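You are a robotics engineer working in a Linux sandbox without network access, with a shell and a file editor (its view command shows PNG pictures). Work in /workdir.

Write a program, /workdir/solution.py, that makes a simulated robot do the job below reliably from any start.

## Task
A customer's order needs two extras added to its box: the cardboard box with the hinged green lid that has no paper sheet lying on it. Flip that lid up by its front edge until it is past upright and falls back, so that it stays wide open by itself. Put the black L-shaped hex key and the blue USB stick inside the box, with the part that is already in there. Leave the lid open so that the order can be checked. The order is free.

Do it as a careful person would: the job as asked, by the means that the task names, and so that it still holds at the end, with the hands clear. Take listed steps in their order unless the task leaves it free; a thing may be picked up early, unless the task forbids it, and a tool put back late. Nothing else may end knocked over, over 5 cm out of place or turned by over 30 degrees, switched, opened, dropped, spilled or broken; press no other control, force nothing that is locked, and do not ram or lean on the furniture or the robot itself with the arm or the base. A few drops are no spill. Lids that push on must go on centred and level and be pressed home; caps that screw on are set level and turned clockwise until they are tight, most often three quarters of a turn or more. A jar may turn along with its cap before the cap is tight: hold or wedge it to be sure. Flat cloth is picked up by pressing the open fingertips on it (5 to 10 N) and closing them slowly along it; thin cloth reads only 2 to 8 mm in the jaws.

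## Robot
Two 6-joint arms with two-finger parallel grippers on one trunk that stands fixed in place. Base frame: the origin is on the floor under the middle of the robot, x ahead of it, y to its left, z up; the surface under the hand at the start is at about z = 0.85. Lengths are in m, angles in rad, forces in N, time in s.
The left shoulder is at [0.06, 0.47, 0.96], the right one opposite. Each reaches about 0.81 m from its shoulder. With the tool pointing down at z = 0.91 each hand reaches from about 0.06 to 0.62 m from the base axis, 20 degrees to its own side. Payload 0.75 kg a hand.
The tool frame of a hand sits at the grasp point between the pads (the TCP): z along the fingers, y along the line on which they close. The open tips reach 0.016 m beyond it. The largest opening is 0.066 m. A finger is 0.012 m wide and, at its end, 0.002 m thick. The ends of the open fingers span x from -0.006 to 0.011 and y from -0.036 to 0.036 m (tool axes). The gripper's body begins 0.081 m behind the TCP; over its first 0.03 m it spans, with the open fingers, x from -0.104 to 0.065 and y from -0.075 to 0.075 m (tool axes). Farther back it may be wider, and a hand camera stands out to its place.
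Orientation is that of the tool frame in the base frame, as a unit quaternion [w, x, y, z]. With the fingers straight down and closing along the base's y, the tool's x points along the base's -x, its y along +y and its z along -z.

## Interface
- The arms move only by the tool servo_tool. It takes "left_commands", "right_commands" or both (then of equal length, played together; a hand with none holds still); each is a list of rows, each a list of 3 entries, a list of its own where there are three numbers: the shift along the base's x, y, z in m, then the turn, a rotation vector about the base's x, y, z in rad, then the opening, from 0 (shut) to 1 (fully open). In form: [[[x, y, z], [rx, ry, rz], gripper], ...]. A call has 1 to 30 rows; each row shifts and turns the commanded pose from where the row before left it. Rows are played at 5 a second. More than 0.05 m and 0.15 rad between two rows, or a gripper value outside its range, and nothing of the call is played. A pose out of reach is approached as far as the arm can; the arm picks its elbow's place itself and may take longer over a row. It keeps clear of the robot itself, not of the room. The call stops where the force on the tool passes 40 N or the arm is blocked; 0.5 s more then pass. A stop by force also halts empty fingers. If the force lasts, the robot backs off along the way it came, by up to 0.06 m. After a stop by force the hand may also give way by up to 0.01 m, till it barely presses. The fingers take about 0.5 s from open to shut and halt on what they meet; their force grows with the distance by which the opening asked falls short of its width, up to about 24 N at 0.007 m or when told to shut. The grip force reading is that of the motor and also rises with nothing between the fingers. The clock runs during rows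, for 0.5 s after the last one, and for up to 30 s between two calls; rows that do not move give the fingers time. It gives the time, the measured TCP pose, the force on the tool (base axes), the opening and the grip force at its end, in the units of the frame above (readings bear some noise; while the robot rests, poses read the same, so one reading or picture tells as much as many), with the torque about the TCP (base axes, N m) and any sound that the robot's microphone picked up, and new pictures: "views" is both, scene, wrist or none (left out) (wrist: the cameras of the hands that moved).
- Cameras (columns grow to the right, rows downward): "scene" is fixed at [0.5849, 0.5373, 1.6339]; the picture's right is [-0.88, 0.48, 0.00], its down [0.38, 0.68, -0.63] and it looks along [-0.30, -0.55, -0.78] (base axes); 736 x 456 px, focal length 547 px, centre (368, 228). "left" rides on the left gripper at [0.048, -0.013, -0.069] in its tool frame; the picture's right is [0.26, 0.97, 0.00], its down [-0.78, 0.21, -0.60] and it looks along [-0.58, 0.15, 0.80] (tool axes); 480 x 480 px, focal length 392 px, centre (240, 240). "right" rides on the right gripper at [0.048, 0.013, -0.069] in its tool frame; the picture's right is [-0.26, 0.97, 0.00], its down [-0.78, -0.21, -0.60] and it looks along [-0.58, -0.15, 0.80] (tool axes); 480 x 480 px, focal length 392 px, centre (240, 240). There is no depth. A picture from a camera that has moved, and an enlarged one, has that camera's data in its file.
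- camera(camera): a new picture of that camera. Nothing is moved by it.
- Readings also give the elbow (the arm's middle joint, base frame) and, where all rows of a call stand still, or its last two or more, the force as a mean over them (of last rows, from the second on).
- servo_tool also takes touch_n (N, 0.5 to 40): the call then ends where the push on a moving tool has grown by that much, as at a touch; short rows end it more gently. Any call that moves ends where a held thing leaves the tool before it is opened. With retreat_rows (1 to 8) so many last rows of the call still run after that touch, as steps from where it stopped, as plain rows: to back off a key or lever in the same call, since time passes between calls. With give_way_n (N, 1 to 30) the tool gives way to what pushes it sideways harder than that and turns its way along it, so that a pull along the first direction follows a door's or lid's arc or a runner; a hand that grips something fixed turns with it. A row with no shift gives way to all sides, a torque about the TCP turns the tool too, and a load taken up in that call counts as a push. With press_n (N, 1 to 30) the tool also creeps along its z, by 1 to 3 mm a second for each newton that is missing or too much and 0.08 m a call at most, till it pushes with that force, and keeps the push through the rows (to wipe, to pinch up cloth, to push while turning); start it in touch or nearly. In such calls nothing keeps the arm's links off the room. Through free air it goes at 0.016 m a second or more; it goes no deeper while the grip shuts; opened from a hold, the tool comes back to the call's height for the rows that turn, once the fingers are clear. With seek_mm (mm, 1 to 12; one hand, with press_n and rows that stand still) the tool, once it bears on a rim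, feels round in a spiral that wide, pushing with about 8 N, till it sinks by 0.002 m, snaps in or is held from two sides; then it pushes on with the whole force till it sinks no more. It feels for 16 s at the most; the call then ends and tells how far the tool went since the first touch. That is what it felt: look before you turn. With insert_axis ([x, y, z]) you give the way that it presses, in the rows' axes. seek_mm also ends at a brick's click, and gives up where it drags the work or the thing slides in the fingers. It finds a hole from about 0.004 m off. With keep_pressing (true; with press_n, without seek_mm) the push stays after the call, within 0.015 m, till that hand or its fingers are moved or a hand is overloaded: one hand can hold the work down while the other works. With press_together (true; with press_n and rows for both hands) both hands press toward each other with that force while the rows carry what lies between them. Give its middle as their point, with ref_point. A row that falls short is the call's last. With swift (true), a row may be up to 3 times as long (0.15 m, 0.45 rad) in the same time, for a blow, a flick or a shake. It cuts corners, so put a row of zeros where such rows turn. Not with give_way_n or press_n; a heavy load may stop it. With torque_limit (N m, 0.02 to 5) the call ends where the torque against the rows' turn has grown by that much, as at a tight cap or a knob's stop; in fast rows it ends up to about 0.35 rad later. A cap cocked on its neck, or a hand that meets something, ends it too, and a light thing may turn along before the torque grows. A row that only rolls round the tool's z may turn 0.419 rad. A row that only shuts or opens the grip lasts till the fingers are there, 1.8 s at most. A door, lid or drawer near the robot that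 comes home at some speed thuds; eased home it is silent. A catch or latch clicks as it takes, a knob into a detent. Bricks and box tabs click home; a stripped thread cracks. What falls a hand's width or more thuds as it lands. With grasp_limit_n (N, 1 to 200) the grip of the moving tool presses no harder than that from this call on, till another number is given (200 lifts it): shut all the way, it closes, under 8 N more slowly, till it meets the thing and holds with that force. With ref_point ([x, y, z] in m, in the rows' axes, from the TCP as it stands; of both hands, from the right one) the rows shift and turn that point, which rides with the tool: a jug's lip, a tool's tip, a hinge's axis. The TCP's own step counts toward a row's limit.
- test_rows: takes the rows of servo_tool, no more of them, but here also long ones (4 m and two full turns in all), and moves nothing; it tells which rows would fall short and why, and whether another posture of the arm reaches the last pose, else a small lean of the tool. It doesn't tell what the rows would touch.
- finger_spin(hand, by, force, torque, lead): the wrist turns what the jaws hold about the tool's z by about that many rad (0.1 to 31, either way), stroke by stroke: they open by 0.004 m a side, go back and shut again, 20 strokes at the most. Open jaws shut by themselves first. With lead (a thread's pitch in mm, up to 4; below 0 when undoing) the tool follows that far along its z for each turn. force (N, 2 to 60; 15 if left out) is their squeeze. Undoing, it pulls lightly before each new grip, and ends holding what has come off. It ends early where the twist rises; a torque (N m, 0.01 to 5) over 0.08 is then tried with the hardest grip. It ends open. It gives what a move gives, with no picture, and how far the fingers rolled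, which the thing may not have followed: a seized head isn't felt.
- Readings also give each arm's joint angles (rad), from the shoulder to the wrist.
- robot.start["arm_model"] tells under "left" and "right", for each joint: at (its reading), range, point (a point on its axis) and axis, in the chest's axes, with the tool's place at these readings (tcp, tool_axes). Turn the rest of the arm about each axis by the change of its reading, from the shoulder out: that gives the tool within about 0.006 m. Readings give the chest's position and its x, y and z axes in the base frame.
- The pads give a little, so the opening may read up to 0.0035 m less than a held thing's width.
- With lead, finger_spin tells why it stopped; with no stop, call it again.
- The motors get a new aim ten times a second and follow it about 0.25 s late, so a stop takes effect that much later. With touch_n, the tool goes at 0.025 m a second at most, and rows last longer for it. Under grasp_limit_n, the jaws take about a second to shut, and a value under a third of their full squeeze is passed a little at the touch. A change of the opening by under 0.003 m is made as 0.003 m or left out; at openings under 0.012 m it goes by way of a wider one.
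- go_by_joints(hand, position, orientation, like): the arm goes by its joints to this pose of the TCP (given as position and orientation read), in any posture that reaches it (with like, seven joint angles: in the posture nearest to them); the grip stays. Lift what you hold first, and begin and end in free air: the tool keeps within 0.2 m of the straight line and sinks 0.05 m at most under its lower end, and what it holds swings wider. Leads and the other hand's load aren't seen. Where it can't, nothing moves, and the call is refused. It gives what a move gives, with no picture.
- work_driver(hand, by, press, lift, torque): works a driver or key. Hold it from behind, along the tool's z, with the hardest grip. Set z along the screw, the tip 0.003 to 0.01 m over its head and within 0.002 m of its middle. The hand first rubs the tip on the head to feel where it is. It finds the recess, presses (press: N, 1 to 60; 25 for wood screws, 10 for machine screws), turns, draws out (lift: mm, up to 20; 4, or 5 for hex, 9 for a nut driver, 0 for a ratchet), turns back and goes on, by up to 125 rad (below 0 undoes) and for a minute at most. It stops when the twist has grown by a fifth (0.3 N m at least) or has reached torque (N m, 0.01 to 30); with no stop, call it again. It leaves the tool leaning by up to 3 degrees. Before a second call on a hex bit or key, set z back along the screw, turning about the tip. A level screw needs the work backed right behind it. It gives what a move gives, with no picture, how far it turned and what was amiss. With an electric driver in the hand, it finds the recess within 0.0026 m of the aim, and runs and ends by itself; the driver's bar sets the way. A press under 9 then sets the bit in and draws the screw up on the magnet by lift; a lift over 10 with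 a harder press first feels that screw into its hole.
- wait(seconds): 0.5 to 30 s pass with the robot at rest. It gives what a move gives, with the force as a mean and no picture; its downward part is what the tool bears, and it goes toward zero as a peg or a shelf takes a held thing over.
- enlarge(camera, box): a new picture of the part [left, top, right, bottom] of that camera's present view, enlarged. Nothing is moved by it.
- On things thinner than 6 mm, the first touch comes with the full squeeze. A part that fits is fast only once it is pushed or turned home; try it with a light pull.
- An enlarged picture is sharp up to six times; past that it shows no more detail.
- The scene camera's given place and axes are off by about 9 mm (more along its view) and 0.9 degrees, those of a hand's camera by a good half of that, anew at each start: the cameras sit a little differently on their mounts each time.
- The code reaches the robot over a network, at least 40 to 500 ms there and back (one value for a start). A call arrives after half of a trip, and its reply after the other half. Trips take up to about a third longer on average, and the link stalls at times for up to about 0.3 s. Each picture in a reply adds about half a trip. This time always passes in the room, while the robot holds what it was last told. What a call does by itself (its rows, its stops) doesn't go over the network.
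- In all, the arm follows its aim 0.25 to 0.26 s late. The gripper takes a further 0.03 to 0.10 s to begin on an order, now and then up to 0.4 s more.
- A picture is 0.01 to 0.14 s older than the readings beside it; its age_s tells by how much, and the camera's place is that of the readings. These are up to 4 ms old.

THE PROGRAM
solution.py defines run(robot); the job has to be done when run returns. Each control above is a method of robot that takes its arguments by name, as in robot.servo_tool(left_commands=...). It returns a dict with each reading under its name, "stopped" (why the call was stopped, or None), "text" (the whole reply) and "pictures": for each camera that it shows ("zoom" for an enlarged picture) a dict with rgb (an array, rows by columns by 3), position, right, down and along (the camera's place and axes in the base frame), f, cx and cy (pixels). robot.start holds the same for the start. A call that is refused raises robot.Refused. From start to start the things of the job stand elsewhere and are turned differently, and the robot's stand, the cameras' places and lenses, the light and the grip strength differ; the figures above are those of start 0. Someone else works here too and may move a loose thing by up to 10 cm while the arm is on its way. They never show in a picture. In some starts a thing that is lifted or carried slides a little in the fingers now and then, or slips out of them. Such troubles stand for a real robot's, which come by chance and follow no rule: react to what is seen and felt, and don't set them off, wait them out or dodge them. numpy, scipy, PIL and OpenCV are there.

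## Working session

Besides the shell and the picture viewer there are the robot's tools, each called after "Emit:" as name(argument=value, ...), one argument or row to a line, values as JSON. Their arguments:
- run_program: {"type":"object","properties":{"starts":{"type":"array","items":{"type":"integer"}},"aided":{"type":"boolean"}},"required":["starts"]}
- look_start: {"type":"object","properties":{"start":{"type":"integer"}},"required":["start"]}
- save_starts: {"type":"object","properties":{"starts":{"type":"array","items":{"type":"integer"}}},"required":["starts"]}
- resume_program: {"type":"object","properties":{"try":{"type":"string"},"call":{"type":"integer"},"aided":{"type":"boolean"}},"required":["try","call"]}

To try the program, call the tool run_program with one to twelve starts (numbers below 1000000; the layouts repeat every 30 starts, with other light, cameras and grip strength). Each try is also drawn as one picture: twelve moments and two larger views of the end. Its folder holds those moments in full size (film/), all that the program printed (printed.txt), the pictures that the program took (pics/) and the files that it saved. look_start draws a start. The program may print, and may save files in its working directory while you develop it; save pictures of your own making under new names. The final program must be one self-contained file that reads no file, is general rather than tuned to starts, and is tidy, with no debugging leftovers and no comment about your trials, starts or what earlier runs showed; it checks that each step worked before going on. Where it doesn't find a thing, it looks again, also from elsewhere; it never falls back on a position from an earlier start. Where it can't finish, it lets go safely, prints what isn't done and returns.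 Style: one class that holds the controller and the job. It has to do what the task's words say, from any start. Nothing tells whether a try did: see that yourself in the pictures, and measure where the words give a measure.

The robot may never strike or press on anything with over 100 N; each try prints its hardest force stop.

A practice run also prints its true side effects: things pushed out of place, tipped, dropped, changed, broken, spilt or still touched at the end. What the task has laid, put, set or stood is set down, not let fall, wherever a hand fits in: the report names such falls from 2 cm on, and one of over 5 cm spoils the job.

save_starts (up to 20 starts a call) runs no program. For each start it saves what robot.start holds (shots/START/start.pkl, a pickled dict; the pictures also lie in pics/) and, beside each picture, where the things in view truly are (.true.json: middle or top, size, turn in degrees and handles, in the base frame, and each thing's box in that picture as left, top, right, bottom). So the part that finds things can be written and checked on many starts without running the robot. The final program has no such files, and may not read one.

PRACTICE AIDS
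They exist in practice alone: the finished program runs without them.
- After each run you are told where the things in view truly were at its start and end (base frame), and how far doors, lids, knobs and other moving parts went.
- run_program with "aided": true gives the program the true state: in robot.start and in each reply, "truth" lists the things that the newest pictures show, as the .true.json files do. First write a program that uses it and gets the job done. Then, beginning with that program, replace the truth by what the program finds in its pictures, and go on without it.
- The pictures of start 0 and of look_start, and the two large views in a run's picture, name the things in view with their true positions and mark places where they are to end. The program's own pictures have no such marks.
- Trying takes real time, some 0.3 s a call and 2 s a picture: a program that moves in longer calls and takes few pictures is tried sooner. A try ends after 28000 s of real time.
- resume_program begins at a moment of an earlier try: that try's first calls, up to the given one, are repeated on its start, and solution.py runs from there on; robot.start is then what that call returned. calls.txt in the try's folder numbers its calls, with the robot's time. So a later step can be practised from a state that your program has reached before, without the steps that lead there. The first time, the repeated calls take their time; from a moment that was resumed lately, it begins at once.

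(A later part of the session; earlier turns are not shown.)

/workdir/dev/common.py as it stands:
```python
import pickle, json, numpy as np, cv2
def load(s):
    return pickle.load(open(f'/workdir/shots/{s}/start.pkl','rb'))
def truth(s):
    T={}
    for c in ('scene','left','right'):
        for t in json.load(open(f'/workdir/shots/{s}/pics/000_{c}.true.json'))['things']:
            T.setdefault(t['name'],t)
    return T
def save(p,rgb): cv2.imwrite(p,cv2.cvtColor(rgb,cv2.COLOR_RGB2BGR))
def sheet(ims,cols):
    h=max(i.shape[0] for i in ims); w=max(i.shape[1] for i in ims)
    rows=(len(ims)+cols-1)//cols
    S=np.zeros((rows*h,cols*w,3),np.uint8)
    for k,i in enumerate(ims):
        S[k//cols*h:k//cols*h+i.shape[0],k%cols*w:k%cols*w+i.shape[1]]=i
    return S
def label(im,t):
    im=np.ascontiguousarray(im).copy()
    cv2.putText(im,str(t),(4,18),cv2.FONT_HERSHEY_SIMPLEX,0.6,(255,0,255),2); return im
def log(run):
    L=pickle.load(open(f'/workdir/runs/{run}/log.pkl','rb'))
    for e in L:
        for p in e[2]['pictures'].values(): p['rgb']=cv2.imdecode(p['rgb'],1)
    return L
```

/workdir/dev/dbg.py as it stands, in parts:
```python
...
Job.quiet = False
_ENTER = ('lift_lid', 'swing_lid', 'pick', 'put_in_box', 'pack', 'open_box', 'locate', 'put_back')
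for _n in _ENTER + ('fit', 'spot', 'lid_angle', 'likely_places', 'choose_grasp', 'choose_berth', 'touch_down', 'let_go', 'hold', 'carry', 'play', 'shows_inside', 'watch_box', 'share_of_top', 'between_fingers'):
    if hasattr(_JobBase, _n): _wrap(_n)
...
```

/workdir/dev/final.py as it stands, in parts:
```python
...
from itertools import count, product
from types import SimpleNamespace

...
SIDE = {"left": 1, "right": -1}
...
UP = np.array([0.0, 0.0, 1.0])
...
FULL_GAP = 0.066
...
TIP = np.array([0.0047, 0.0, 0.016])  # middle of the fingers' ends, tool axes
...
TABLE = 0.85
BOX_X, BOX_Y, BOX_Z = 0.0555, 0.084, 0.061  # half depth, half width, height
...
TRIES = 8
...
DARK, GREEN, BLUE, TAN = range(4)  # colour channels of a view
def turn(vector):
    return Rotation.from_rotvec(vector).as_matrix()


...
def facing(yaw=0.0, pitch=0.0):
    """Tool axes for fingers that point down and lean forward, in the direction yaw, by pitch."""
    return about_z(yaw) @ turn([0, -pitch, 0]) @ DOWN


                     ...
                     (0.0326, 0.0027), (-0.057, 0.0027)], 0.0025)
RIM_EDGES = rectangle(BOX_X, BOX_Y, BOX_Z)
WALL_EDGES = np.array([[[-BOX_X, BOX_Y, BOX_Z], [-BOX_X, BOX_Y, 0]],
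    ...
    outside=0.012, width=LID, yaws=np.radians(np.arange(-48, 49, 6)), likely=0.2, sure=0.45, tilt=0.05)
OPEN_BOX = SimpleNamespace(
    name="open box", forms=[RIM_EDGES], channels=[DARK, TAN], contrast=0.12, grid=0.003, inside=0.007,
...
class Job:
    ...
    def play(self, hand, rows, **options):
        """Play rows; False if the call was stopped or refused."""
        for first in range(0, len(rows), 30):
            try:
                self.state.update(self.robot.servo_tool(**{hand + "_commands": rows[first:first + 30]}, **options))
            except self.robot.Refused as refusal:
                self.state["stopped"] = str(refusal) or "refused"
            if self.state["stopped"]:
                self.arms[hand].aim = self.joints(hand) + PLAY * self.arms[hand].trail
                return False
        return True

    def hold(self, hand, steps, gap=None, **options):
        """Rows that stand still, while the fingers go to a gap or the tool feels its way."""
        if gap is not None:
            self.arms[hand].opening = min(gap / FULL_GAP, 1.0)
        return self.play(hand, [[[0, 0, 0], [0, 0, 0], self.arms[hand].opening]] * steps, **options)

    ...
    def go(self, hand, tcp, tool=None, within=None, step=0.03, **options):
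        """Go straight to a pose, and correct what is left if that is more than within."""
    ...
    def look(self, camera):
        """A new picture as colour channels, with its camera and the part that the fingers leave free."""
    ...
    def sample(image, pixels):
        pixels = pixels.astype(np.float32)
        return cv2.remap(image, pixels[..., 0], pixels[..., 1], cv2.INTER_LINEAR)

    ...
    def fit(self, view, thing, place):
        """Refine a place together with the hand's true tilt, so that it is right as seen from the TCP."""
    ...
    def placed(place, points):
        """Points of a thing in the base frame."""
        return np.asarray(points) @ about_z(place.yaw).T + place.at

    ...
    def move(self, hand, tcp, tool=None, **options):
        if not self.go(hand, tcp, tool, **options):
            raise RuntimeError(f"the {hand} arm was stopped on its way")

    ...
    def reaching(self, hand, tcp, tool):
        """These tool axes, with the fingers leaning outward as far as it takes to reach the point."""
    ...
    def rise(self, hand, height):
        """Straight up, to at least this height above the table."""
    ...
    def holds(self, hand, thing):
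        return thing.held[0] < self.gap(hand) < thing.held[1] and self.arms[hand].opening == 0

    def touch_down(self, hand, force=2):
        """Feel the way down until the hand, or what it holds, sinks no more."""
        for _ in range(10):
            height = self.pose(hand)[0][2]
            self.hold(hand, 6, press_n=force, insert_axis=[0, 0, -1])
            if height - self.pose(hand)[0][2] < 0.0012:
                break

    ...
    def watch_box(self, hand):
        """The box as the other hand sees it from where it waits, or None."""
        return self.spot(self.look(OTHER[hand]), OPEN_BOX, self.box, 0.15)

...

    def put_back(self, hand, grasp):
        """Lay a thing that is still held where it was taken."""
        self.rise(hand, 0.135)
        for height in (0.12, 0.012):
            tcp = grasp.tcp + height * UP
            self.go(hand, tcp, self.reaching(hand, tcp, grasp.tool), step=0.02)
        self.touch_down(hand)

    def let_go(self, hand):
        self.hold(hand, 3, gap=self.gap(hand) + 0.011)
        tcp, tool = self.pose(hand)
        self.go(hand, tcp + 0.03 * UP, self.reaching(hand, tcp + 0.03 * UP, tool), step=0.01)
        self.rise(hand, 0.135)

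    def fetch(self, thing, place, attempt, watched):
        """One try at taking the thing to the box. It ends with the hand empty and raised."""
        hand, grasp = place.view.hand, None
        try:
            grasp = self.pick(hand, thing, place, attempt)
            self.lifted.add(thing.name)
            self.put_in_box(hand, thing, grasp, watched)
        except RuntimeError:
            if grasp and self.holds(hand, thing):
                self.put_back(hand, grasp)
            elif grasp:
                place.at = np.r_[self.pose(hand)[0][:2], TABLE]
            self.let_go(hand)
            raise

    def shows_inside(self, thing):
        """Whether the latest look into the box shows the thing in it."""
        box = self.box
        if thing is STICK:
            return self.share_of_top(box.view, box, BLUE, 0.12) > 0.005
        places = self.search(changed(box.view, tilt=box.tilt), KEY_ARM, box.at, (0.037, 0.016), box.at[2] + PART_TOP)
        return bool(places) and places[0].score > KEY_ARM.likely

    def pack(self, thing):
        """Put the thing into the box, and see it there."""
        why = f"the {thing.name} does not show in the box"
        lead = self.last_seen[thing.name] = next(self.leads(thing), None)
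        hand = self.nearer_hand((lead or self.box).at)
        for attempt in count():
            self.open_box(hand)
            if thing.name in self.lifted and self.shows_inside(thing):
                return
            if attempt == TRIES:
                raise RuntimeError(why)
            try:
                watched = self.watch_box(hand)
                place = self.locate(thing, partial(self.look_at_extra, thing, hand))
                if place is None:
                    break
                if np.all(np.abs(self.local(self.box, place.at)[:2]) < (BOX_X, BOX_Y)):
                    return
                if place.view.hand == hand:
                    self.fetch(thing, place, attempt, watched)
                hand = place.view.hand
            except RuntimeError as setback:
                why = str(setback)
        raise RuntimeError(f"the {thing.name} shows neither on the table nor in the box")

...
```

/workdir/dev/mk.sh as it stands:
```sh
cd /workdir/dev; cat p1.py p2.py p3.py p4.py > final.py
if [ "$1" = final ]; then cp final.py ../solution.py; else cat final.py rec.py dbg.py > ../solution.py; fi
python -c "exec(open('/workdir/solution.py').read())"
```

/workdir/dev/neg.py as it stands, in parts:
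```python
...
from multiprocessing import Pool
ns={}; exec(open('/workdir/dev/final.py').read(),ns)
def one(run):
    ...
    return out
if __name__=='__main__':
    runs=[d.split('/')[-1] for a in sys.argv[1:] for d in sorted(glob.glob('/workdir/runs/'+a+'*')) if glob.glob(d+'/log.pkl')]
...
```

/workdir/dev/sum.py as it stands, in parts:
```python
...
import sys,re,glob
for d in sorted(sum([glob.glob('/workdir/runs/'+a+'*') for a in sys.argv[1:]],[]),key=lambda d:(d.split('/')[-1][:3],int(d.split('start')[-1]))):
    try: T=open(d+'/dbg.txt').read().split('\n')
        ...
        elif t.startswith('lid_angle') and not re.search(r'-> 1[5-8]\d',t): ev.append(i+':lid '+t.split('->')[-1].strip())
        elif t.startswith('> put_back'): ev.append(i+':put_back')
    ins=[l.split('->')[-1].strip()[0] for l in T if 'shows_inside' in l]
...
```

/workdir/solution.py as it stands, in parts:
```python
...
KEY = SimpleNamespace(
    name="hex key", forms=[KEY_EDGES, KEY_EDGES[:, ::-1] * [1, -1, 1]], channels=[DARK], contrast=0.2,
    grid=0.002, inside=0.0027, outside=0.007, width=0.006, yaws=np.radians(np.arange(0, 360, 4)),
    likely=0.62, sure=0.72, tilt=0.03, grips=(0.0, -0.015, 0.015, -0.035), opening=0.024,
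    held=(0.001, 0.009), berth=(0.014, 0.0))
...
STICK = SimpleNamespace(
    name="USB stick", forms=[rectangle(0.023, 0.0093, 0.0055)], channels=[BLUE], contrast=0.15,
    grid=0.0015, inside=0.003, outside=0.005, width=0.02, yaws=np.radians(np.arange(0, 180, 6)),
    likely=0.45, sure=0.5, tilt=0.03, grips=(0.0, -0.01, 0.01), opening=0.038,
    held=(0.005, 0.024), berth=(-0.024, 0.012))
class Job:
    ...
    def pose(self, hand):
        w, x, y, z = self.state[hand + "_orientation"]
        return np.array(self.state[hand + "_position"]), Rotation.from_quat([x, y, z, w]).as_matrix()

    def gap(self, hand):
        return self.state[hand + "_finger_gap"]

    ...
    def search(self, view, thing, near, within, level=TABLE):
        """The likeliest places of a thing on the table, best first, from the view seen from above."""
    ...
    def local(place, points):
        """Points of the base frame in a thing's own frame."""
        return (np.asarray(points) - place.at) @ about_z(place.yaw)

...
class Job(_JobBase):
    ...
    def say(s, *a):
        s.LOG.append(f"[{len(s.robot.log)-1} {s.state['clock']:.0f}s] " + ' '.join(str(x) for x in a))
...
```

Emit:
run_program(
  starts=[106,109,256,259,229,39],
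  aided=true,
)

```text
start 106: the program ran to its end; ended at 146 s after 100 calls; force stops 0; side effects: none; picture: runs/026_start106/film.png
truly, at the start (base frame, m): large stock box lid middle [0.356, 0.1, 0.91], turned to -0.0 degrees (shut 0.0, open 165.0); hex key middle [0.294, 0.326, 0.852], turned -104.0 degrees; usb stick middle [0.325, -0.202, 0.854], turned -8.0 degrees; large stock box middle [0.36, 0.1, 0.88], turned -90.0 degrees; rubber stamp middle [0.53, -0.04, 0.889], turned -82.0 degrees; kitchen scale tare button middle [0.527, 0.071, 0.869], slid to -0.0 (shut 0.0, open 0.002); demo flyer middle [0.385, 0.52, 0.85], its own corners [[0.3, 0.423, 0.85], [0.448, 0.408, 0.85], [0.47, 0.617, 0.85], [0.322, 0.632, 0.85]], 100% lying open; ink pad middle [0.59, -0.14, 0.858], turned -94.0 degrees; pen middle [0.59, 0.27, 0.855], turned -10.0 degrees; index card middle [0.53, -0.32, 0.851], turned -85.0 degrees; grey laptop right key middle [0.625, 0.423, 0.873], slid to -0.0 (shut 0.0, open 0.002); kitchen scale middle [0.61, 0.13, 0.859], turned -87.0 degrees; grey laptop down key middle [0.625, 0.441, 0.873], slid to -0.0 (shut 0.0, open 0.002)
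truly, at the end (base frame, m): large stock box lid middle [0.487, 0.094, 0.928], turned to 165.0 degrees (shut 0.0, open 165.0); hex key middle [0.397, 0.106, 0.89], turned -92.0 degrees; usb stick middle [0.348, 0.081, 0.892], turned -95.0 degrees; demo flyer middle [0.385, 0.52, 0.85], its own corners [[0.3, 0.423, 0.85], [0.448, 0.408, 0.85], [0.47, 0.617, 0.85], [0.322, 0.632, 0.85]], 100% lying open; lid middle [0.54, -0.46, 1.06], turned -70.0 degrees; index card middle [0.53, -0.32, 0.851], turned -85.0 degrees; rubber stamp middle [0.53, -0.04, 0.889], turned -82.0 degrees; ink pad middle [0.59, -0.14, 0.858], turned -94.0 degrees; water bottle middle [0.54, -0.46, 0.956], turned -70.0 degrees; grey laptop right key middle [0.625, 0.423, 0.873], slid to -0.0 (shut 0.0, open 0.002); grey laptop down key middle [0.625, 0.441, 0.873], slid to -0.0 (shut 0.0, open 0.002); grey laptop up key middle [0.624, 0.459, 0.873], slid to -0.0 (shut 0.0, open 0.002); pen middle [0.59, 0.27, 0.855], turned -10.0 degrees; large stock box middle [0.375, 0.095, 0.88], turned -91.0 degrees; large guide block middle [0.376, 0.096, 0.87], turned -88.0 degrees; grey laptop left key middle [0.624, 0.477, 0.873], slid to -0.0 (shut 0.0, open 0.002)
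truly, parts that move: large stock box lid turns from 0 (shut) to 165 (open) degrees: -0 at the start, -0 to 165 on the way, 165 at the end; kitchen scale tare button slides from 0 (shut) to 2 (open) mm: -0 at the start, -0 to -0 on the way, -0 at the end; grey laptop right key slides from 0 (shut) to 2 (open) mm: -0 at the start, -0 to -0 on the way, -0 at the end; grey laptop down key slides from 0 (shut) to 2 (open) mm: -0 at the start, -0 to -0 on the way, -0 at the end; grey laptop up key slides from 0 (shut) to 2 (open) mm: -0 at the start, -0 to -0 on the way, -0 at the end; grey laptop left key slides from 0 (shut) to 2 (open) mm: -0 at the start, -0 to -0 on the way, -0 at the end; grey laptop ctrl key slides from 0 (shut) to 2 (open) mm: -0 at the start, -0 to -0 on the way, -0 at the end; grey laptop end key slides from 0 (shut) to 2 (open) mm: -0 at the start, -0 to -0 on the way, -0 at the end

start 109: the program ran to its end; ended at 148 s after 96 calls; force stops 0; side effects: none; picture: runs/026_start109/film.png
truly, at the start (base frame, m): large stock box lid middle [0.356, 0.05, 0.91], turned to -0.0 degrees (shut 0.0, open 165.0); hex key middle [0.316, 0.196, 0.852], turned -88.0 degrees; usb stick middle [0.433, -0.224, 0.854], turned 73.0 degrees; large stock box middle [0.36, 0.05, 0.88], turned -90.0 degrees; rubber stamp middle [0.53, -0.09, 0.889], turned -82.0 degrees; kitchen scale tare button middle [0.527, 0.021, 0.869], slid to -0.0 (shut 0.0, open 0.002); pen middle [0.59, 0.22, 0.855], turned -10.0 degrees; kitchen scale middle [0.61, 0.08, 0.859], turned -87.0 degrees; ink pad middle [0.59, -0.19, 0.858], turned -94.0 degrees; demo flyer middle [0.385, 0.47, 0.85], its own corners [[0.3, 0.373, 0.85], [0.448, 0.358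, 0.85], [0.47, 0.567, 0.85], [0.322, 0.582, 0.85]], 100% lying open; grey laptop right key middle [0.625, 0.373, 0.873], slid to -0.0 (shut 0.0, open 0.002)
truly, at the end (base frame, m): large stock box lid middle [0.482, 0.05, 0.929], turned to 165.0 degrees (shut 0.0, open 165.0); hex key middle [0.388, 0.057, 0.889], turned -89.0 degrees; large stock box top [0.37, 0.049, 0.852], turned -89.0 degrees; usb stick middle [0.354, 0.05, 0.892], turned 92.0 degrees; demo flyer middle [0.385, 0.47, 0.85], its own corners [[0.3, 0.373, 0.85], [0.448, 0.358, 0.85], [0.47, 0.567, 0.85], [0.322, 0.582, 0.85]], 100% lying open; index card middle [0.53, -0.37, 0.851], turned -85.0 degrees; rubber stamp middle [0.53, -0.09, 0.889], turned -82.0 degrees; ink pad middle [0.59, -0.19, 0.858], turned -94.0 degrees; water bottle middle [0.54, -0.51, 0.956], turned -70.0 degrees; grey laptop right key middle [0.625, 0.373, 0.873], slid to -0.0 (shut 0.0, open 0.002); grey laptop down key middle [0.625, 0.391, 0.873], slid to -0.0 (shut 0.0, open 0.002); grey laptop up key middle [0.624, 0.409, 0.873], slid to -0.0 (shut 0.0, open 0.002); grey laptop left key middle [0.624, 0.427, 0.873], slid to -0.0 (shut 0.0, open 0.002); pen middle [0.59, 0.22, 0.855], turned -10.0 degrees; grey laptop ctrl key middle [0.624, 0.444, 0.873], slid to -0.0 (shut 0.0, open 0.002); large guide block middle [0.37, 0.049, 0.87], turned -87.0 degrees
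truly, parts that move: large stock box lid turns from 0 (shut) to 165 (open) degrees: -0 at the start, -0 to 165 on the way, 165 at the end; kitchen scale tare button slides from 0 (shut) to 2 (open) mm: -0 at the start, -0 to -0 on the way, -0 at the end; grey laptop right key slides from 0 (shut) to 2 (open) mm: -0 at the start, -0 to -0 on the way, -0 at the end; grey laptop up key slides from 0 (shut) to 2 (open) mm: -0 at the start, -0 to -0 on the way, -0 at the end; grey laptop down key slides from 0 (shut) to 2 (open) mm: -0 at the start, -0 to -0 on the way, -0 at the end; grey laptop left key slides from 0 (shut) to 2 (open) mm: -0 at the start, -0 to -0 on the way, -0 at the end; grey laptop ctrl key slides from 0 (shut) to 2 (open) mm: -0 at the start, -0 to -0 on the way, -0 at the end; grey laptop alt key slides from 0 (shut) to 2 (open) mm: -0 at the start, -0 to -0 on the way, -0 at the end

start 256: the program ran to its end; ended at 137 s after 86 calls; force stops 0; side effects: none; picture: runs/026_start256/film.png
truly, at the start (base frame, m): large stock box lid middle [0.356, 0.1, 0.91], turned to -0.0 degrees (shut 0.0, open 165.0); hex key middle [0.294, 0.326, 0.852], turned -104.0 degrees; usb stick middle [0.325, -0.202, 0.854], turned -8.0 degrees; large stock box middle [0.36, 0.1, 0.88], turned -90.0 degrees; rubber stamp middle [0.53, -0.04, 0.889], turned -82.0 degrees; kitchen scale tare button middle [0.527, 0.071, 0.869], slid to -0.0 (shut 0.0, open 0.002); ink pad middle [0.59, -0.14, 0.858], turned -94.0 degrees; pen middle [0.59, 0.27, 0.855], turned -10.0 degrees; kitchen scale middle [0.61, 0.13, 0.859], turned -87.0 degrees; demo flyer middle [0.385, 0.52, 0.85], its own corners [[0.3, 0.423, 0.85], [0.448, 0.408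, 0.85], [0.47, 0.617, 0.85], [0.322, 0.632, 0.85]], 100% lying open; index card middle [0.53, -0.32, 0.851], turned -85.0 degrees
truly, at the end (base frame, m): large stock box lid middle [0.48, 0.098, 0.928], turned to 165.0 degrees (shut 0.0, open 165.0); hex key middle [0.382, 0.107, 0.89], turned -90.0 degrees; usb stick middle [0.34, 0.097, 0.892], turned 90.0 degrees; demo flyer middle [0.385, 0.52, 0.85], its own corners [[0.3, 0.423, 0.85], [0.448, 0.408, 0.85], [0.47, 0.617, 0.85], [0.322, 0.632, 0.85]], 100% lying open; index card middle [0.53, -0.32, 0.851], turned -85.0 degrees; rubber stamp middle [0.53, -0.04, 0.889], turned -82.0 degrees; ink pad middle [0.59, -0.14, 0.858], turned -94.0 degrees; water bottle middle [0.54, -0.46, 0.956], turned -70.0 degrees; large guide block middle [0.369, 0.097, 0.87], turned -87.0 degrees; large stock box middle [0.368, 0.097, 0.88], turned -90.0 degrees; grey laptop right key middle [0.625, 0.423, 0.873], slid to -0.0 (shut 0.0, open 0.002); grey laptop end key middle [0.642, 0.423, 0.873], slid to -0.0 (shut 0.0, open 0.002); grey laptop shift key middle [0.642, 0.457, 0.873], slid to -0.0 (shut 0.0, open 0.002); grey laptop pgdn key middle [0.66, 0.423, 0.873], slid to -0.0 (shut 0.0, open 0.002); grey laptop enter key middle [0.66, 0.452, 0.873], slid to -0.0 (shut 0.0, open 0.002); grey laptop space key middle [0.623, 0.572, 0.873], slid to -0.0 (shut 0.0, open 0.002)
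truly, parts that move: large stock box lid turns from 0 (shut) to 165 (open) degrees: -0 at the start, -0 to 165 on the way, 165 at the end; kitchen scale tare button slides from 0 (shut) to 2 (open) mm: -0 at the start, -0 to -0 on the way, -0 at the end; grey laptop right key slides from 0 (shut) to 2 (open) mm: -0 at the start, -0 to -0 on the way, -0 at the end; grey laptop down key slides from 0 (shut) to 2 (open) mm: -0 at the start, -0 to -0 on the way, -0 at the end; grey laptop up key slides from 0 (shut) to 2 (open) mm: -0 at the start, -0 to -0 on the way, -0 at the end; grey laptop left key slides from 0 (shut) to 2 (open) mm: -0 at the start, -0 to -0 on the way, -0 at the end; grey laptop slash key slides from 0 (shut) to 2 (open) mm: -0 at the start, -0 to -0 on the way, -0 at the end; grey laptop semicolon key slides from 0 (shut) to 2 (open) mm: -0 at the start, -0 to -0 on the way, -0 at the end

start 259: the program ran to its end; ended at 256 s after 147 calls; force stops 0; side effects: none; picture: runs/026_start259/film.png
truly, at the start (base frame, m): large stock box lid middle [0.356, 0.05, 0.91], turned to -0.0 degrees (shut 0.0, open 165.0); hex key middle [0.316, 0.196, 0.852], turned -88.0 degrees; usb stick middle [0.433, -0.224, 0.854], turned 73.0 degrees; large stock box middle [0.36, 0.05, 0.88], turned -90.0 degrees; rubber stamp middle [0.53, -0.09, 0.889], turned -82.0 degrees; kitchen scale tare button middle [0.527, 0.021, 0.869], slid to -0.0 (shut 0.0, open 0.002); pen middle [0.59, 0.22, 0.855], turned -10.0 degrees; demo flyer middle [0.385, 0.47, 0.85], its own corners [[0.3, 0.373, 0.85], [0.448, 0.358, 0.85], [0.47, 0.567, 0.85], [0.322, 0.582, 0.85]], 100% lying open; ink pad middle [0.59, -0.19, 0.858], turned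 -94.0 degrees; kitchen scale middle [0.61, 0.08, 0.859], turned -87.0 degrees; grey laptop right key middle [0.625, 0.373, 0.873], slid to -0.0 (shut 0.0, open 0.002)
truly, at the end (base frame, m): large stock box lid middle [0.484, 0.05, 0.928], turned to 165.0 degrees (shut 0.0, open 165.0); hex key middle [0.399, 0.113, 0.907], turned -82.0 degrees; large stock box top [0.372, 0.049, 0.852], turned -89.0 degrees; usb stick middle [0.352, 0.047, 0.892], turned 91.0 degrees; demo flyer middle [0.385, 0.47, 0.85], its own corners [[0.3, 0.373, 0.85], [0.448, 0.358, 0.85], [0.47, 0.567, 0.85], [0.322, 0.582, 0.85]], 100% lying open; index card middle [0.53, -0.37, 0.851], turned -85.0 degrees; rubber stamp middle [0.53, -0.09, 0.889], turned -82.0 degrees; ink pad middle [0.59, -0.19, 0.858], turned -94.0 degrees; water bottle middle [0.54, -0.51, 0.956], turned -70.0 degrees; grey laptop right key middle [0.625, 0.373, 0.873], slid to -0.0 (shut 0.0, open 0.002); pen middle [0.59, 0.22, 0.855], turned -10.0 degrees; large guide block middle [0.372, 0.049, 0.87], turned -87.0 degrees; large stock box middle [0.372, 0.049, 0.88], turned -89.0 degrees; grey laptop end key middle [0.642, 0.373, 0.873], slid to -0.0 (shut 0.0, open 0.002); grey laptop shift key middle [0.642, 0.407, 0.873], slid to -0.0 (shut 0.0, open 0.002); grey laptop enter key middle [0.66, 0.402, 0.873], slid to -0.0 (shut 0.0, open 0.002)
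truly, parts that move: large stock box lid turns from 0 (shut) to 165 (open) degrees: -0 at the start, -0 to 165 on the way, 165 at the end; kitchen scale tare button slides from 0 (shut) to 2 (open) mm: -0 at the start, -0 to -0 on the way, -0 at the end; grey laptop right key slides from 0 (shut) to 2 (open) mm: -0 at the start, -0 to -0 on the way, -0 at the end; grey laptop up key slides from 0 (shut) to 2 (open) mm: -0 at the start, -0 to -0 on the way, -0 at the end; grey laptop down key slides from 0 (shut) to 2 (open) mm: -0 at the start, -0 to -0 on the way, -0 at the end; grey laptop left key slides from 0 (shut) to 2 (open) mm: -0 at the start, -0 to -0 on the way, -0 at the end; grey laptop ctrl key slides from 0 (shut) to 2 (open) mm: -0 at the start, -0 to -0 on the way, -0 at the end; grey laptop alt key slides from 0 (shut) to 2 (open) mm: -0 at the start, -0 to -0 on the way, -0 at the end
Not done: putting the hex key into the box: the hex key shows neither on the table nor in the box.

start 229: the program ran to its end; ended at 117 s after 86 calls; force stops 0; side effects: none; picture: runs/026_start229/film.png
truly, at the start (base frame, m): large stock box lid middle [0.356, 0.05, 0.91], turned to -0.0 degrees (shut 0.0, open 165.0); hex key middle [0.316, 0.196, 0.852], turned -88.0 degrees; usb stick middle [0.433, -0.224, 0.854], turned 73.0 degrees; large stock box middle [0.36, 0.05, 0.88], turned -90.0 degrees; rubber stamp middle [0.53, -0.09, 0.889], turned -82.0 degrees; kitchen scale tare button middle [0.527, 0.02, 0.869], slid to -0.0 (shut 0.0, open 0.002); ink pad middle [0.59, -0.19, 0.858], turned -94.0 degrees; pen middle [0.59, 0.22, 0.855], turned -10.0 degrees; kitchen scale middle [0.61, 0.08, 0.859], turned -87.0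 degrees
truly, at the end (base frame, m): large stock box lid middle [0.485, 0.05, 0.929], turned to 164.8 degrees (shut 0.0, open 165.0); hex key middle [0.391, 0.055, 0.889], turned -91.0 degrees; large stock box top [0.373, 0.049, 0.852], turned -90.0 degrees; usb stick middle [0.355, 0.05, 0.892], turned 93.0 degrees; demo flyer middle [0.385, 0.47, 0.85], its own corners [[0.301, 0.373, 0.85], [0.448, 0.358, 0.85], [0.47, 0.567, 0.85], [0.322, 0.582, 0.85]], 100% lying open; lid middle [0.54, -0.51, 1.06], turned -70.0 degrees; index card middle [0.53, -0.37, 0.851], turned -85.0 degrees; rubber stamp middle [0.53, -0.09, 0.889], turned -82.0 degrees; ink pad middle [0.59, -0.19, 0.858], turned -94.0 degrees; water bottle middle [0.54, -0.51, 0.956], turned -70.0 degrees; grey laptop right key middle [0.625, 0.373, 0.873], slid to -0.0 (shut 0.0, open 0.002); grey laptop down key middle [0.625, 0.391, 0.873], slid to -0.0 (shut 0.0, open 0.002); grey laptop up key middle [0.624, 0.409, 0.873], slid to -0.0 (shut 0.0, open 0.002); grey laptop left key middle [0.624, 0.426, 0.873], slid to -0.0 (shut 0.0, open 0.002); pen middle [0.59, 0.22, 0.855], turned -10.0 degrees; grey laptop ctrl key middle [0.624, 0.444, 0.873], slid to -0.0 (shut 0.0, open 0.002)
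truly, parts that move: large stock box lid turns from 0 (shut) to 165 (open) degrees: -0 at the start, -0 to 164.8 on the way, 164.8 at the end; kitchen scale tare button slides from 0 (shut) to 2 (open) mm: -0 at the start, -0 to -0 on the way, -0 at the end; grey laptop up key slides from 0 (shut) to 2 (open) mm: -0 at the start, -0 to -0 on the way, -0 at the end; grey laptop down key slides from 0 (shut) to 2 (open) mm: -0 at the start, -0 to -0 on the way, -0 at the end; grey laptop left key slides from 0 (shut) to 2 (open) mm: -0 at the start, -0 to -0 on the way, -0 at the end; grey laptop right key slides from 0 (shut) to 2 (open) mm: -0 at the start, -0 to -0 on the way, -0 at the end; grey laptop ctrl key slides from 0 (shut) to 2 (open) mm: -0 at the start, -0 to -0 on the way, -0 at the end; grey laptop alt key slides from 0 (shut) to 2 (open) mm: -0 at the start, -0 to -0 on the way, -0 at the end

start 39: the program ran to its end; ended at 153 s after 108 calls; force stops 0; side effects: none; picture: runs/026_start39/film.png
truly, at the start (base frame, m): large stock box lid middle [0.306, 0.1, 0.91], turned to -0.0 degrees (shut 0.0, open 165.0); hex key middle [0.31, 0.37, 0.852], turned -12.0 degrees; usb stick middle [0.356, -0.181, 0.854], turned -32.0 degrees; lid middle [0.49, -0.46, 1.06], turned -70.0 degrees; water bottle middle [0.49, -0.46, 0.956], turned -70.0 degrees; large stock box middle [0.31, 0.1, 0.88], turned -90.0 degrees; pen middle [0.54, 0.27, 0.855], turned -10.0 degrees; kitchen scale tare button middle [0.477, 0.071, 0.869], slid to -0.0 (shut 0.0, open 0.002); demo flyer middle [0.335, 0.52, 0.85], its own corners [[0.25, 0.423, 0.85], [0.398, 0.408, 0.85], [0.42, 0.617, 0.85], [0.272, 0.632, 0.85]], 100% lying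 open; kitchen scale middle [0.56, 0.13, 0.859], turned -87.0 degrees; grey laptop right key middle [0.575, 0.423, 0.873], slid to -0.0 (shut 0.0, open 0.002); index card middle [0.48, -0.32, 0.851], turned -85.0 degrees; grey laptop down key middle [0.575, 0.441, 0.873], slid to -0.0 (shut 0.0, open 0.002); grey laptop end key middle [0.592, 0.423, 0.873], slid to -0.0 (shut 0.0, open 0.002); grey laptop up key middle [0.574, 0.459, 0.873], slid to -0.0 (shut 0.0, open 0.002); grey laptop pgdn key middle [0.61, 0.423, 0.873], slid to -0.0 (shut 0.0, open 0.002)
truly, at the end (base frame, m): large stock box lid middle [0.438, 0.092, 0.929], turned to 165.0 degrees (shut 0.0, open 165.0); hex key middle [0.33, 0.102, 0.89], turned -94.0 degrees; usb stick middle [0.301, 0.085, 0.892], turned -92.0 degrees; demo flyer middle [0.335, 0.52, 0.85], its own corners [[0.25, 0.423, 0.85], [0.398, 0.408, 0.85], [0.42, 0.617, 0.85], [0.272, 0.632, 0.85]], 100% lying open; lid middle [0.49, -0.46, 1.06], turned -70.0 degrees; index card middle [0.48, -0.32, 0.851], turned -85.0 degrees; rubber stamp middle [0.48, -0.04, 0.889], turned -82.0 degrees; ink pad middle [0.54, -0.14, 0.858], turned -94.0 degrees; water bottle middle [0.49, -0.46, 0.956], turned -70.0 degrees; grey laptop right key middle [0.575, 0.423, 0.873], slid to -0.0 (shut 0.0, open 0.002); grey laptop down key middle [0.575, 0.441, 0.873], slid to -0.0 (shut 0.0, open 0.002); large guide block middle [0.325, 0.099, 0.87], turned -92.0 degrees; large stock box middle [0.325, 0.099, 0.88], turned -94.0 degrees; pen middle [0.54, 0.27, 0.855], turned -10.0 degrees; grey laptop end key middle [0.592, 0.423, 0.873], slid to -0.0 (shut 0.0, open 0.002); grey laptop shift key middle [0.592, 0.457, 0.873], slid to -0.0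 (shut 0.0, open 0.002)
truly, parts that move: large stock box lid turns from 0 (shut) to 165 (open) degrees: -0 at the start, -0 to 165 on the way, 165 at the end; kitchen scale tare button slides from 0 (shut) to 2 (open) mm: -0 at the start, -0 to -0 on the way, -0 at the end; grey laptop right key slides from 0 (shut) to 2 (open) mm: -0 at the start, -0 to -0 on the way, -0 at the end; grey laptop down key slides from 0 (shut) to 2 (open) mm: -0 at the start, -0 to -0 on the way, -0 at the end; grey laptop end key slides from 0 (shut) to 2 (open) mm: -0 at the start, -0 to -0 on the way, -0 at the end; grey laptop up key slides from 0 (shut) to 2 (open) mm: -0 at the start, -0 to -0 on the way, -0 at the end; grey laptop pgdn key slides from 0 (shut) to 2 (open) mm: -0 at the start, -0 to -0 on the way, -0 at the end; grey laptop left key slides from 0 (shut) to 2 (open) mm: -0 at the start, -0 to -0 on the way, -0 at the end
```

```bash
cd /workdir; python dev/sum.py 026; python dev/marg.py 026
```

```text
026_start39 FTT [0.031] | 42:STOP left tool; 42:carry hex key slipped out of fingers 
026_start106 TT [0.032] | 64:pick USB stick moved 
026_start109 TT [0.031] | 31:nospot hex k; 33:nospot hex k; 37:nospot hex k; 39:nospot hex k 
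026_start229 TT [0.032] |  
026_start256 TT [0.035] |  
026_start259 FT [0.033] | 29:lid 140.000; 53:STOP left tool; 53:carry hex key slipped out of fingers; 61:nospot hex k; 63:nospot hex k; 69:nospot hex k; 71:nospot hex k; 73:nospot hex k; 75:nospot hex k; 91:nospot hex k; 93:nospot hex k; 95:nospot hex k; 97:nospot hex k; 103:nospot hex k; 105:nospot hex k; 116:pack hex key shows neither on table nor in box Not done: putting the hex key into the box: the hex key shows neither on the table nor in the box.

close USB stick 7 med 0.68 0.0@026:106/64 0.63@026:109/76 0.64@026:229/66 0.68@026:259/126
close hex key 7 med 0.75 0.74@026:109/46 0.74@026:256/34 0.75@026:229/35 0.75@026:259/43
lid 33 med 162.5 140.0@026:259/29 152.5@026:259/24 155.0@026:106/28 155.0@026:106/54
lift 0.5 6 med 0.88 0.87@026:229/9 0.87@026:39/9 0.88@026:109/9 0.88@026:259/9
lift 1.5 6 med 0.75 0.73@026:109/12 0.75@026:106/11 0.75@026:229/12 0.75@026:259/12
spot USB stick 8 med 0.79 0.73@026:109/73 0.74@026:229/63 0.76@026:259/123 0.76@026:39/84
spot box with the green lid 6 med 0.86 0.78@026:39/7 0.84@026:229/7 0.85@026:259/7 0.86@026:106/7
spot hex key 7 med 0.92 0.89@026:109/43 0.91@026:259/39 0.92@026:106/31 0.92@026:229/32
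spot open box 33 med 0.92 0.9@026:106/23 0.9@026:106/54 0.9@026:109/24 0.9@026:229/24
spot open box watch 26 med 0.9 0.79@026:256/45 0.79@026:39/66 0.8@026:106/44 0.81@026:109/56
```

```bash
cd /workdir/dev; grep -vE "\] (fit|share_of_top)" ../runs/026_start259/dbg.txt | awk -F'[[ ]' '$2>=22 && $2<=60' | cut -c1-230 | tail -32; python - <<'E'
from common import *
L=log('026_start259'); ims=[]
for i,e in enumerate(L):
    if e[0]=='camera' and (22<i<31 or 52<i<62) : ims.append(label(cv2.resize(list(e[2]['pictures'].values())[0]['rgb'],(400,400)),i))
save('/workdir/v/a.png',sheet(ims[:9],3))
print(L[60][2]['truth']['hex key'])
E
```

```text
[39 69s] spot (view, hex key, <[302.  193.4 850. ] yaw 268 tilt [ 1.9 -0.6] s 0.97 h ->) -> <[299.6 187.7 848.4] yaw 273 tilt [1.9 0. ] s 0.91 h 0>  
[39 69s] locate  -> <[299.6 187.7 848.4] yaw 273 tilt [1.9 0. ] s 0.91 h 0>   box[371.  49.] lid 165.0 hex[316. 196. 852.]t0 usb[ 433. -224.  854.]t0
[39 69s] > pick (left, hex key, <[299.6 187.7 848.4] yaw 273 tilt [1.9 0. ] s 0.91 h 0>, 0)
[39 69s] choose_grasp (left, hex key, <[299.6 187.7 848.4] yaw 273 tilt [1.9 0. ] s 0.91 h 0>, 0) -> (0.000, -1.518, R[  0.  -0. -87.])  
[43 74s] between_fingers (view, hex key, <[299.6 187.7 848.4] yaw 273 tilt [1.9 0. ] s 0.91 h 0>) -> <[298.9 190.6 854.1] yaw 273 tilt [2.2 0.9] s 0.75 h 2>  
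[46 79s] hold (left, 6) -> True tcp [300.  187.9 869.2] gap 23.8 F [ 2.2 -1.4  6.6] 
[47 81s] hold (left, 6) -> True tcp [299.6 187.6 866.6] gap 23.8 F [-0.2 -0.3  9.6] 
[48 83s] hold (left, 6) -> True tcp [299.6 187.6 866.6] gap 23.8 F [ 0.3 -2.5  9.5] 
[48 83s] touch_down (left, 2) -> None tcp [299.6 187.6 866.6] gap 23.8 F [ 0.3 -2.5  9.5] 
[49 85s] hold (left, 4) -> True tcp [300.5 187.7 866.4] gap 4.9 F [1.4 0.3 9.2] 
[49 85s] pick  -> ns tcp [300.5 187.7 866.4] gap 4.9 F [1.4 0.3 9.2]  box[371.  49.] lid 165.0 hex[316. 196. 852.]t0 usb[ 433. -224.  854.]t0
[49 85s] > put_in_box (left, hex key, ns, <[390.2  50.7 842.3] yaw -3 tilt [-1.  -2.1] s 0.96 h 0>)
[49 85s] choose_berth (left, hex key, ns) -> ([373.4  49.1 904.4], R[ -2.3   0.6 -88.4])  
[50 86s] carry (left, hex key, [300.5 187.7 878.4], R[ -2.3   0.6 -86.9]) -> None tcp [298.9 188.6 876.1] gap 4.9 F [ -1.4   0.3 -10.5] 
[51 88s] carry (left, hex key, [388.  221.9 896.4], R[ -2.3   0.6 -88.4]) -> None tcp [386.3 220.7 897.4] gap 4.9 F [-13.9   9.2  -1.8] 
[52 90s] carry (left, hex key, [388.  221.9 942.4], R[ -2.3   0.6 -88.4]) -> None tcp [388.6 223.9 938.7] gap 4.9 F [-0.8 -0.6 -9.8] 
[53 92s] STOP stopped in row 6 (left hand): the held thing left the tool; the commanded pose is now the measured one [ 6.  -8.7  3. ]
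[53 92s] ! carry the hex key slipped out of the fingers  box[371.  49.] lid 165.0 hex[399. 113. 907.]t21 usb[ 433. -224.  854.]t0
[53 92s] ! put_in_box the hex key slipped out of the fingers  box[371.  49.] lid 165.0 hex[399. 113. 907.]t21 usb[ 433. -224.  854.]t0
[54 94s] hold (left, 3) -> True tcp [372.7  52.3 945.2] gap 11.0 F [ 2.3 -2.5  0.2] 
[55 96s] let_go (left) -> None tcp [372.6  52.9 973.2] gap 11.0 F [  8.3 -11.   -1.3] 
[55 96s] > open_box (left)
[55 96s] > locate (open box, )
[58 99s] spot (view, open box, <[373.3  47.4 844.7] yaw 2 tilt [ 2.  -0.7] s 0.93 h 0>) -> <[373.9  47.7 844.1] yaw 2 tilt [ 2.1 -0.9] s 0.92 h 0>  
[58 99s] lid_angle (<[373.9  47.7 844.1] yaw 2 tilt [ 2.1 -0.9] s 0.92 h 0>) -> 155.000  
[58 99s] locate  -> <[373.9  47.7 844.1] yaw 2 tilt [ 2.1 -0.9] s 0.92 h 0>   box[371.  49.] lid 165.0 hex[399. 113. 907.]t21 usb[ 433. -224.  854.]t0
[58 99s] open_box  -> None   box[371.  49.] lid 165.0 hex[399. 113. 907.]t21 usb[ 433. -224.  854.]t0
[58 99s] shows_inside (hex key) -> False  
[59 99s] spot (view, open box, <[373.9  47.7 844.1] yaw 2 tilt [ 2.1 -0.9] s 0.92 h 0>, 0.150) -> <[391.1  51.1 842.7] yaw -3 tilt [-0.9 -2.3] s 0.96 h 0>  
[59 99s] watch_box (left) -> <[391.1  51.1 842.7] yaw -3 tilt [-0.9 -2.3] s 0.96 h 0>  
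[59 99s] > locate (hex key, )
[59 99s] choose_grasp (left, hex key, <[372.6  52.1 850. ] yaw 273 tilt [1.9 0. ] s 0.91 h 0>) -> (0.000, -1.518, R[  0.  -0. -87.])  
{'name': 'hex key', 'centre': [0.399, 0.113, 0.907], 'size': [0.095, 0.036, 0.005], 'yaw': -82.0, 'tilt': 21, 'foot_top_z': [0.887, 0.926], 'handles': [[0.383, 0.12, 0.91]]}
```

View /workdir/v/a.png

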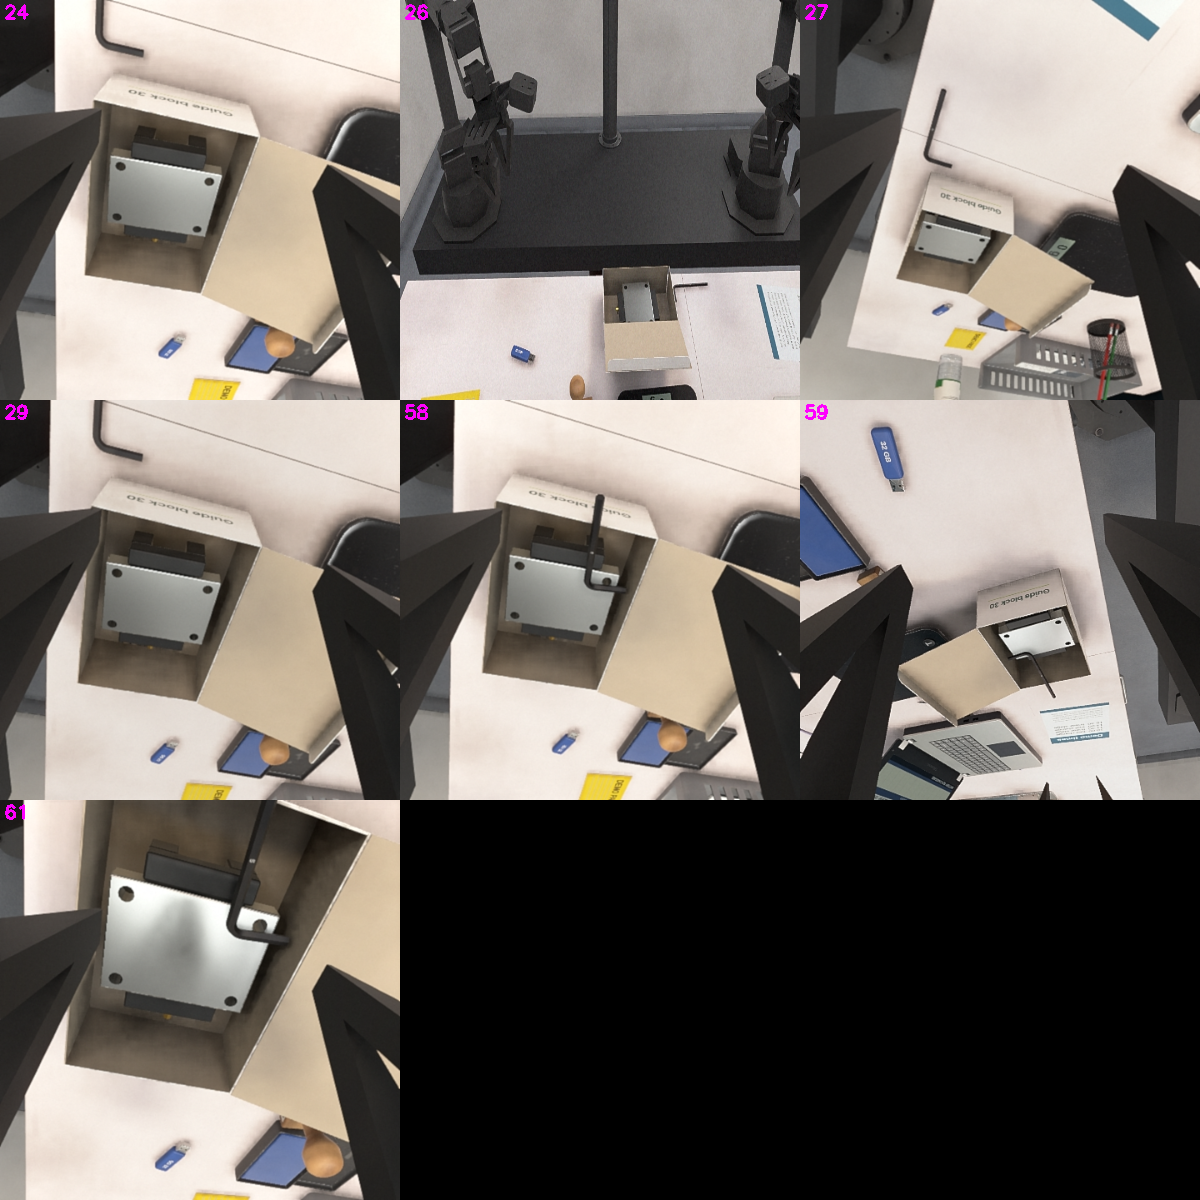

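```bash
cd /workdir/dev; python - <<'E'
p='p4.py'; s=open(p).read()
old=s[s.index("    def put_back("):s.index("    def let_go(")]
new='''    def put_down(self, hand, tcp, tool):
        """Lay what the hand holds on the table, from above."""
        self.rise(hand, 0.135)
        for height in (0.12, 0.012):
            self.go(hand, tcp + height * UP, self.reaching(hand, tcp + height * UP, tool), step=0.02)
        self.touch_down(hand)

'''
s=s.replace(old,new).replace("self.put_back(hand, grasp)","self.put_down(hand, grasp.tcp, grasp.tool)")
old=s[s.index("    def shows_inside("):s.index("    def pack(")]
new=old+'''    def across_wall(self):
        """The point of the nearer side wall's rim that something lies across in the latest look, or None."""
        box, view = self.box, self.box.view
        side, xs = SIDE[view.hand], np.arange(0.005 - BOX_X, BOX_X - 0.005, 0.001)
        band = np.meshgrid(xs, side * (BOX_Y + np.array([0.003, 0.005])), [BOX_Z])
        pixels = self.pixels(view, self.placed(box, np.stack(band, axis=-1)[:, :, 0]), box.tilt)
        dark = (self.sample(view.image, pixels)[..., DARK] * self.sample(view.free, pixels)).min(axis=0)
        covered = xs[dark > np.median(dark) + 0.2]
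        return self.placed(box, [np.median(covered), side * BOX_Y, BOX_Z]) if len(covered) > 1 else None

    def take_off_wall(self, hand, thing, point):
        """Take a thing that has slipped onto the box's rim, and lay it beside the box."""
        axes = self.reaching(hand, point + 0.03 * UP, facing(self.box.yaw - SIDE[hand] * np.pi / 2))
        tool, tcp = turn(-self.arms[hand].tilt) @ axes, point - axes @ TIP
        self.arms[hand].opening = (thing.opening + 0.008) / FULL_GAP
        self.move(hand, tcp + 0.045 * UP, tool, within=0.003)
        self.go(hand, tcp, tool, step=0.008)
        self.hold(hand, 4, gap=0)
        if self.holds(hand, thing):
            spot = self.placed(self.box, [0.03, SIDE[hand] * (BOX_Y + 0.12), 0])
            self.last_seen[thing.name].at = spot = np.r_[spot[:2], TABLE]
            self.put_down(hand, spot - axes @ TIP, tool)
        self.let_go(hand)

'''
s=s.replace(old,new)
old=s[s.index("            if thing.name in self.lifted and self.shows_inside(thing):"):s.index("                watched = self.watch_box(hand)")]
new='''            caught = self.across_wall() if thing.name in self.lifted else None
            if thing.name in self.lifted and caught is None and self.shows_inside(thing):
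                return
            if attempt == TRIES:
                raise RuntimeError(why)
            try:
                if caught is not None:
                    self.take_off_wall(hand, thing, caught)
                    continue
'''
s=s.replace(old,new)
open(p,'w').write(s)
p='dbg.py'; s=open(p).read()
s=s.replace("'put_back')","'put_down', 'take_off_wall')").replace("'between_fingers')","'between_fingers', 'across_wall')")
open(p,'w').write(s)
p='sum.py'; s=open(p).read()
s=s.replace("elif t.startswith('> put_back'): ev.append(i+':put_back')","elif t.startswith('> put_down'): ev.append(i+':put_down')\n        elif t.startswith('> take_off'): ev.append(i+':take_off')")
open(p,'w').write(s)
E
bash mk.sh; cat > wall.py <<'E'
import sys,numpy as np,glob
from common import *
from multiprocessing import Pool
ns={}; exec(open('/workdir/dev/final.py').read().replace("        covered = xs[dark","        self.peak = np.sort(dark)[-2] - np.median(dark)\n        covered = xs[dark"),ns)
import re
def one(run):
    L=log(run); st=ns['SimpleNamespace'](start=L[0][2]); J=ns['Job'](st); out=[]; B={}
    for l in open(f'/workdir/runs/{run}/dbg.txt'):
        m=re.match(r'\[(\d+) .*lid_angle \(<\[(.*?)\] yaw (\S+) tilt \[(.*?)\]',l)
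        if m: B[int(m[1])]=m
    for i,e in enumerate(L):
        if e[0]=='servo_tool': J.state.update(e[2])
        if e[0]!='camera' or e[1]['camera']=='scene' or not (i in B or i<12): continue
        st.camera=lambda camera:e[2]; v=J.look(e[1]['camera'])
        if i in B:
            m=B[i]; b=ns['SimpleNamespace'](at=np.array(m[2].split(),float)/1e3,yaw=np.radians(float(m[3])),tilt=np.radians(np.r_[np.array(m[4].split(),float),0]),edges=ns['RIM_EDGES'])
            J.box=J.fit(v,ns['OPEN_BOX'],b); r=J.across_wall(); out.append((round(float(J.peak),2),run,i,r is not None))
    return out
if __name__=='__main__':
    runs=[d.split('/')[-1] for a in sys.argv[1:] for d in sorted(glob.glob('/workdir/runs/'+a+'*')) if glob.glob(d+'/log.pkl')]
    with Pool(2) as p: R=sum(p.map(one,runs,1),[])
    print(len(R)); print(sorted(R)[::-1][:14])
E
python wall.py 016 017 018 019 021 026
```

```text
224
[(0.55, '026_start259', 58, True), (0.11, '019_start65', 60, False), (0.11, '019_start65', 29, False), (0.09, '019_start60', 28, False), (0.08, '026_start229', 29, False), (0.08, '026_start229', 24, False), (0.07, '016_start10', 25, False), (0.03, '026_start109', 95, False), (0.03, '026_start109', 28, False), (0.03, '026_start109', 24, False), (0.02, '026_start259', 24, False), (0.02, '026_start229', 85, False), (0.02, '026_start109', 70, False), (0.02, '019_start87', 43, False)]
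```

```bash
cd /workdir/dev; cat > drop.py <<'E'


_Logged = Job
class Job(_Logged):
    plan = None
    def carry(s, hand, thing, tcp, tool, **o):
        if s.plan is None:
            g = np.random.default_rng(int(abs(s.robot.start['left_joint angles'][1] * 1e3) + s.robot.start['pictures']['scene']['f'] * 10))
            s.plan = {KEY.name: [g.uniform(0.0, 0.04), g.uniform(-0.02, 0.0), g.uniform(-0.05, -0.02)], STICK.name: [g.uniform(0, 0.02), g.uniform(-0.025, 0.0)]}
        a, b = s.local(s.box, s.pose(hand)[0]), s.local(s.box, tcp)
        if abs(a[1]) > BOX_Y + 0.06 and abs(b[1]) < 0.05 and s.plan[thing.name]:
            off = s.plan[thing.name].pop(0); t = (np.sign(a[1]) * (BOX_Y + off) - a[1]) / (b[1] - a[1])
            s.go(hand, s.placed(s.box, a + t * (b - a)), tool); s.hold(hand, 3, gap=s.gap(hand) + 0.012)
            s.say('DROP', thing.name, round(off * 1e3))
            raise RuntimeError('dropped')
        return super().carry(hand, thing, tcp, tool, **o)
E
cat > dropsum.sh <<'E'
for d in /workdir/runs/$1*; do echo == $(basename $d) $(cat $d/printed.txt | cut -c1-150); python - <<P
import re
o=[]
for l in open('$d/dbg.txt'):
    i=l[1:].split()[0]
    if 'DROP' in l: n=l.split('DROP')[1].split()[0].lower(); o.append('\n  '+i+l.split('DROP')[1].strip()); w=True
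    elif o and '] open_box' in l and w:
        b=[float(x) for x in re.search(r'box\[(.*?)\]',l[12:])[1].split()]; m=re.search(n+r'\[(.*?)\]t(\S+)',l); p=[float(x) for x in m[1].split()]
        o.append(f'at {p[0]-b[0]:.0f},{p[1]-b[1]:.0f},{p[2]:.0f} t{m[2]}'); w=False
    elif o and '] take_off_wall' in l: o.append(i+':took'); w=True
    elif o and '] shows_inside' in l: o.append(i+':in'+l.split('->')[1].strip()[0])
    elif o and '] > put_down' in l: o.append('held')
    elif o and '] ! ' in l and 'dropped' not in l: o.append(i+':'+l.split('! ')[1][:40].strip())
    elif o and 'STOP' in l: o.append(i+':'+l.split('STOP')[1][:60])
print(' '.join(o)[1:])
P
done
E
bash mk.sh; cat drop.py >> ../solution.py
```

```text
(no output)
```

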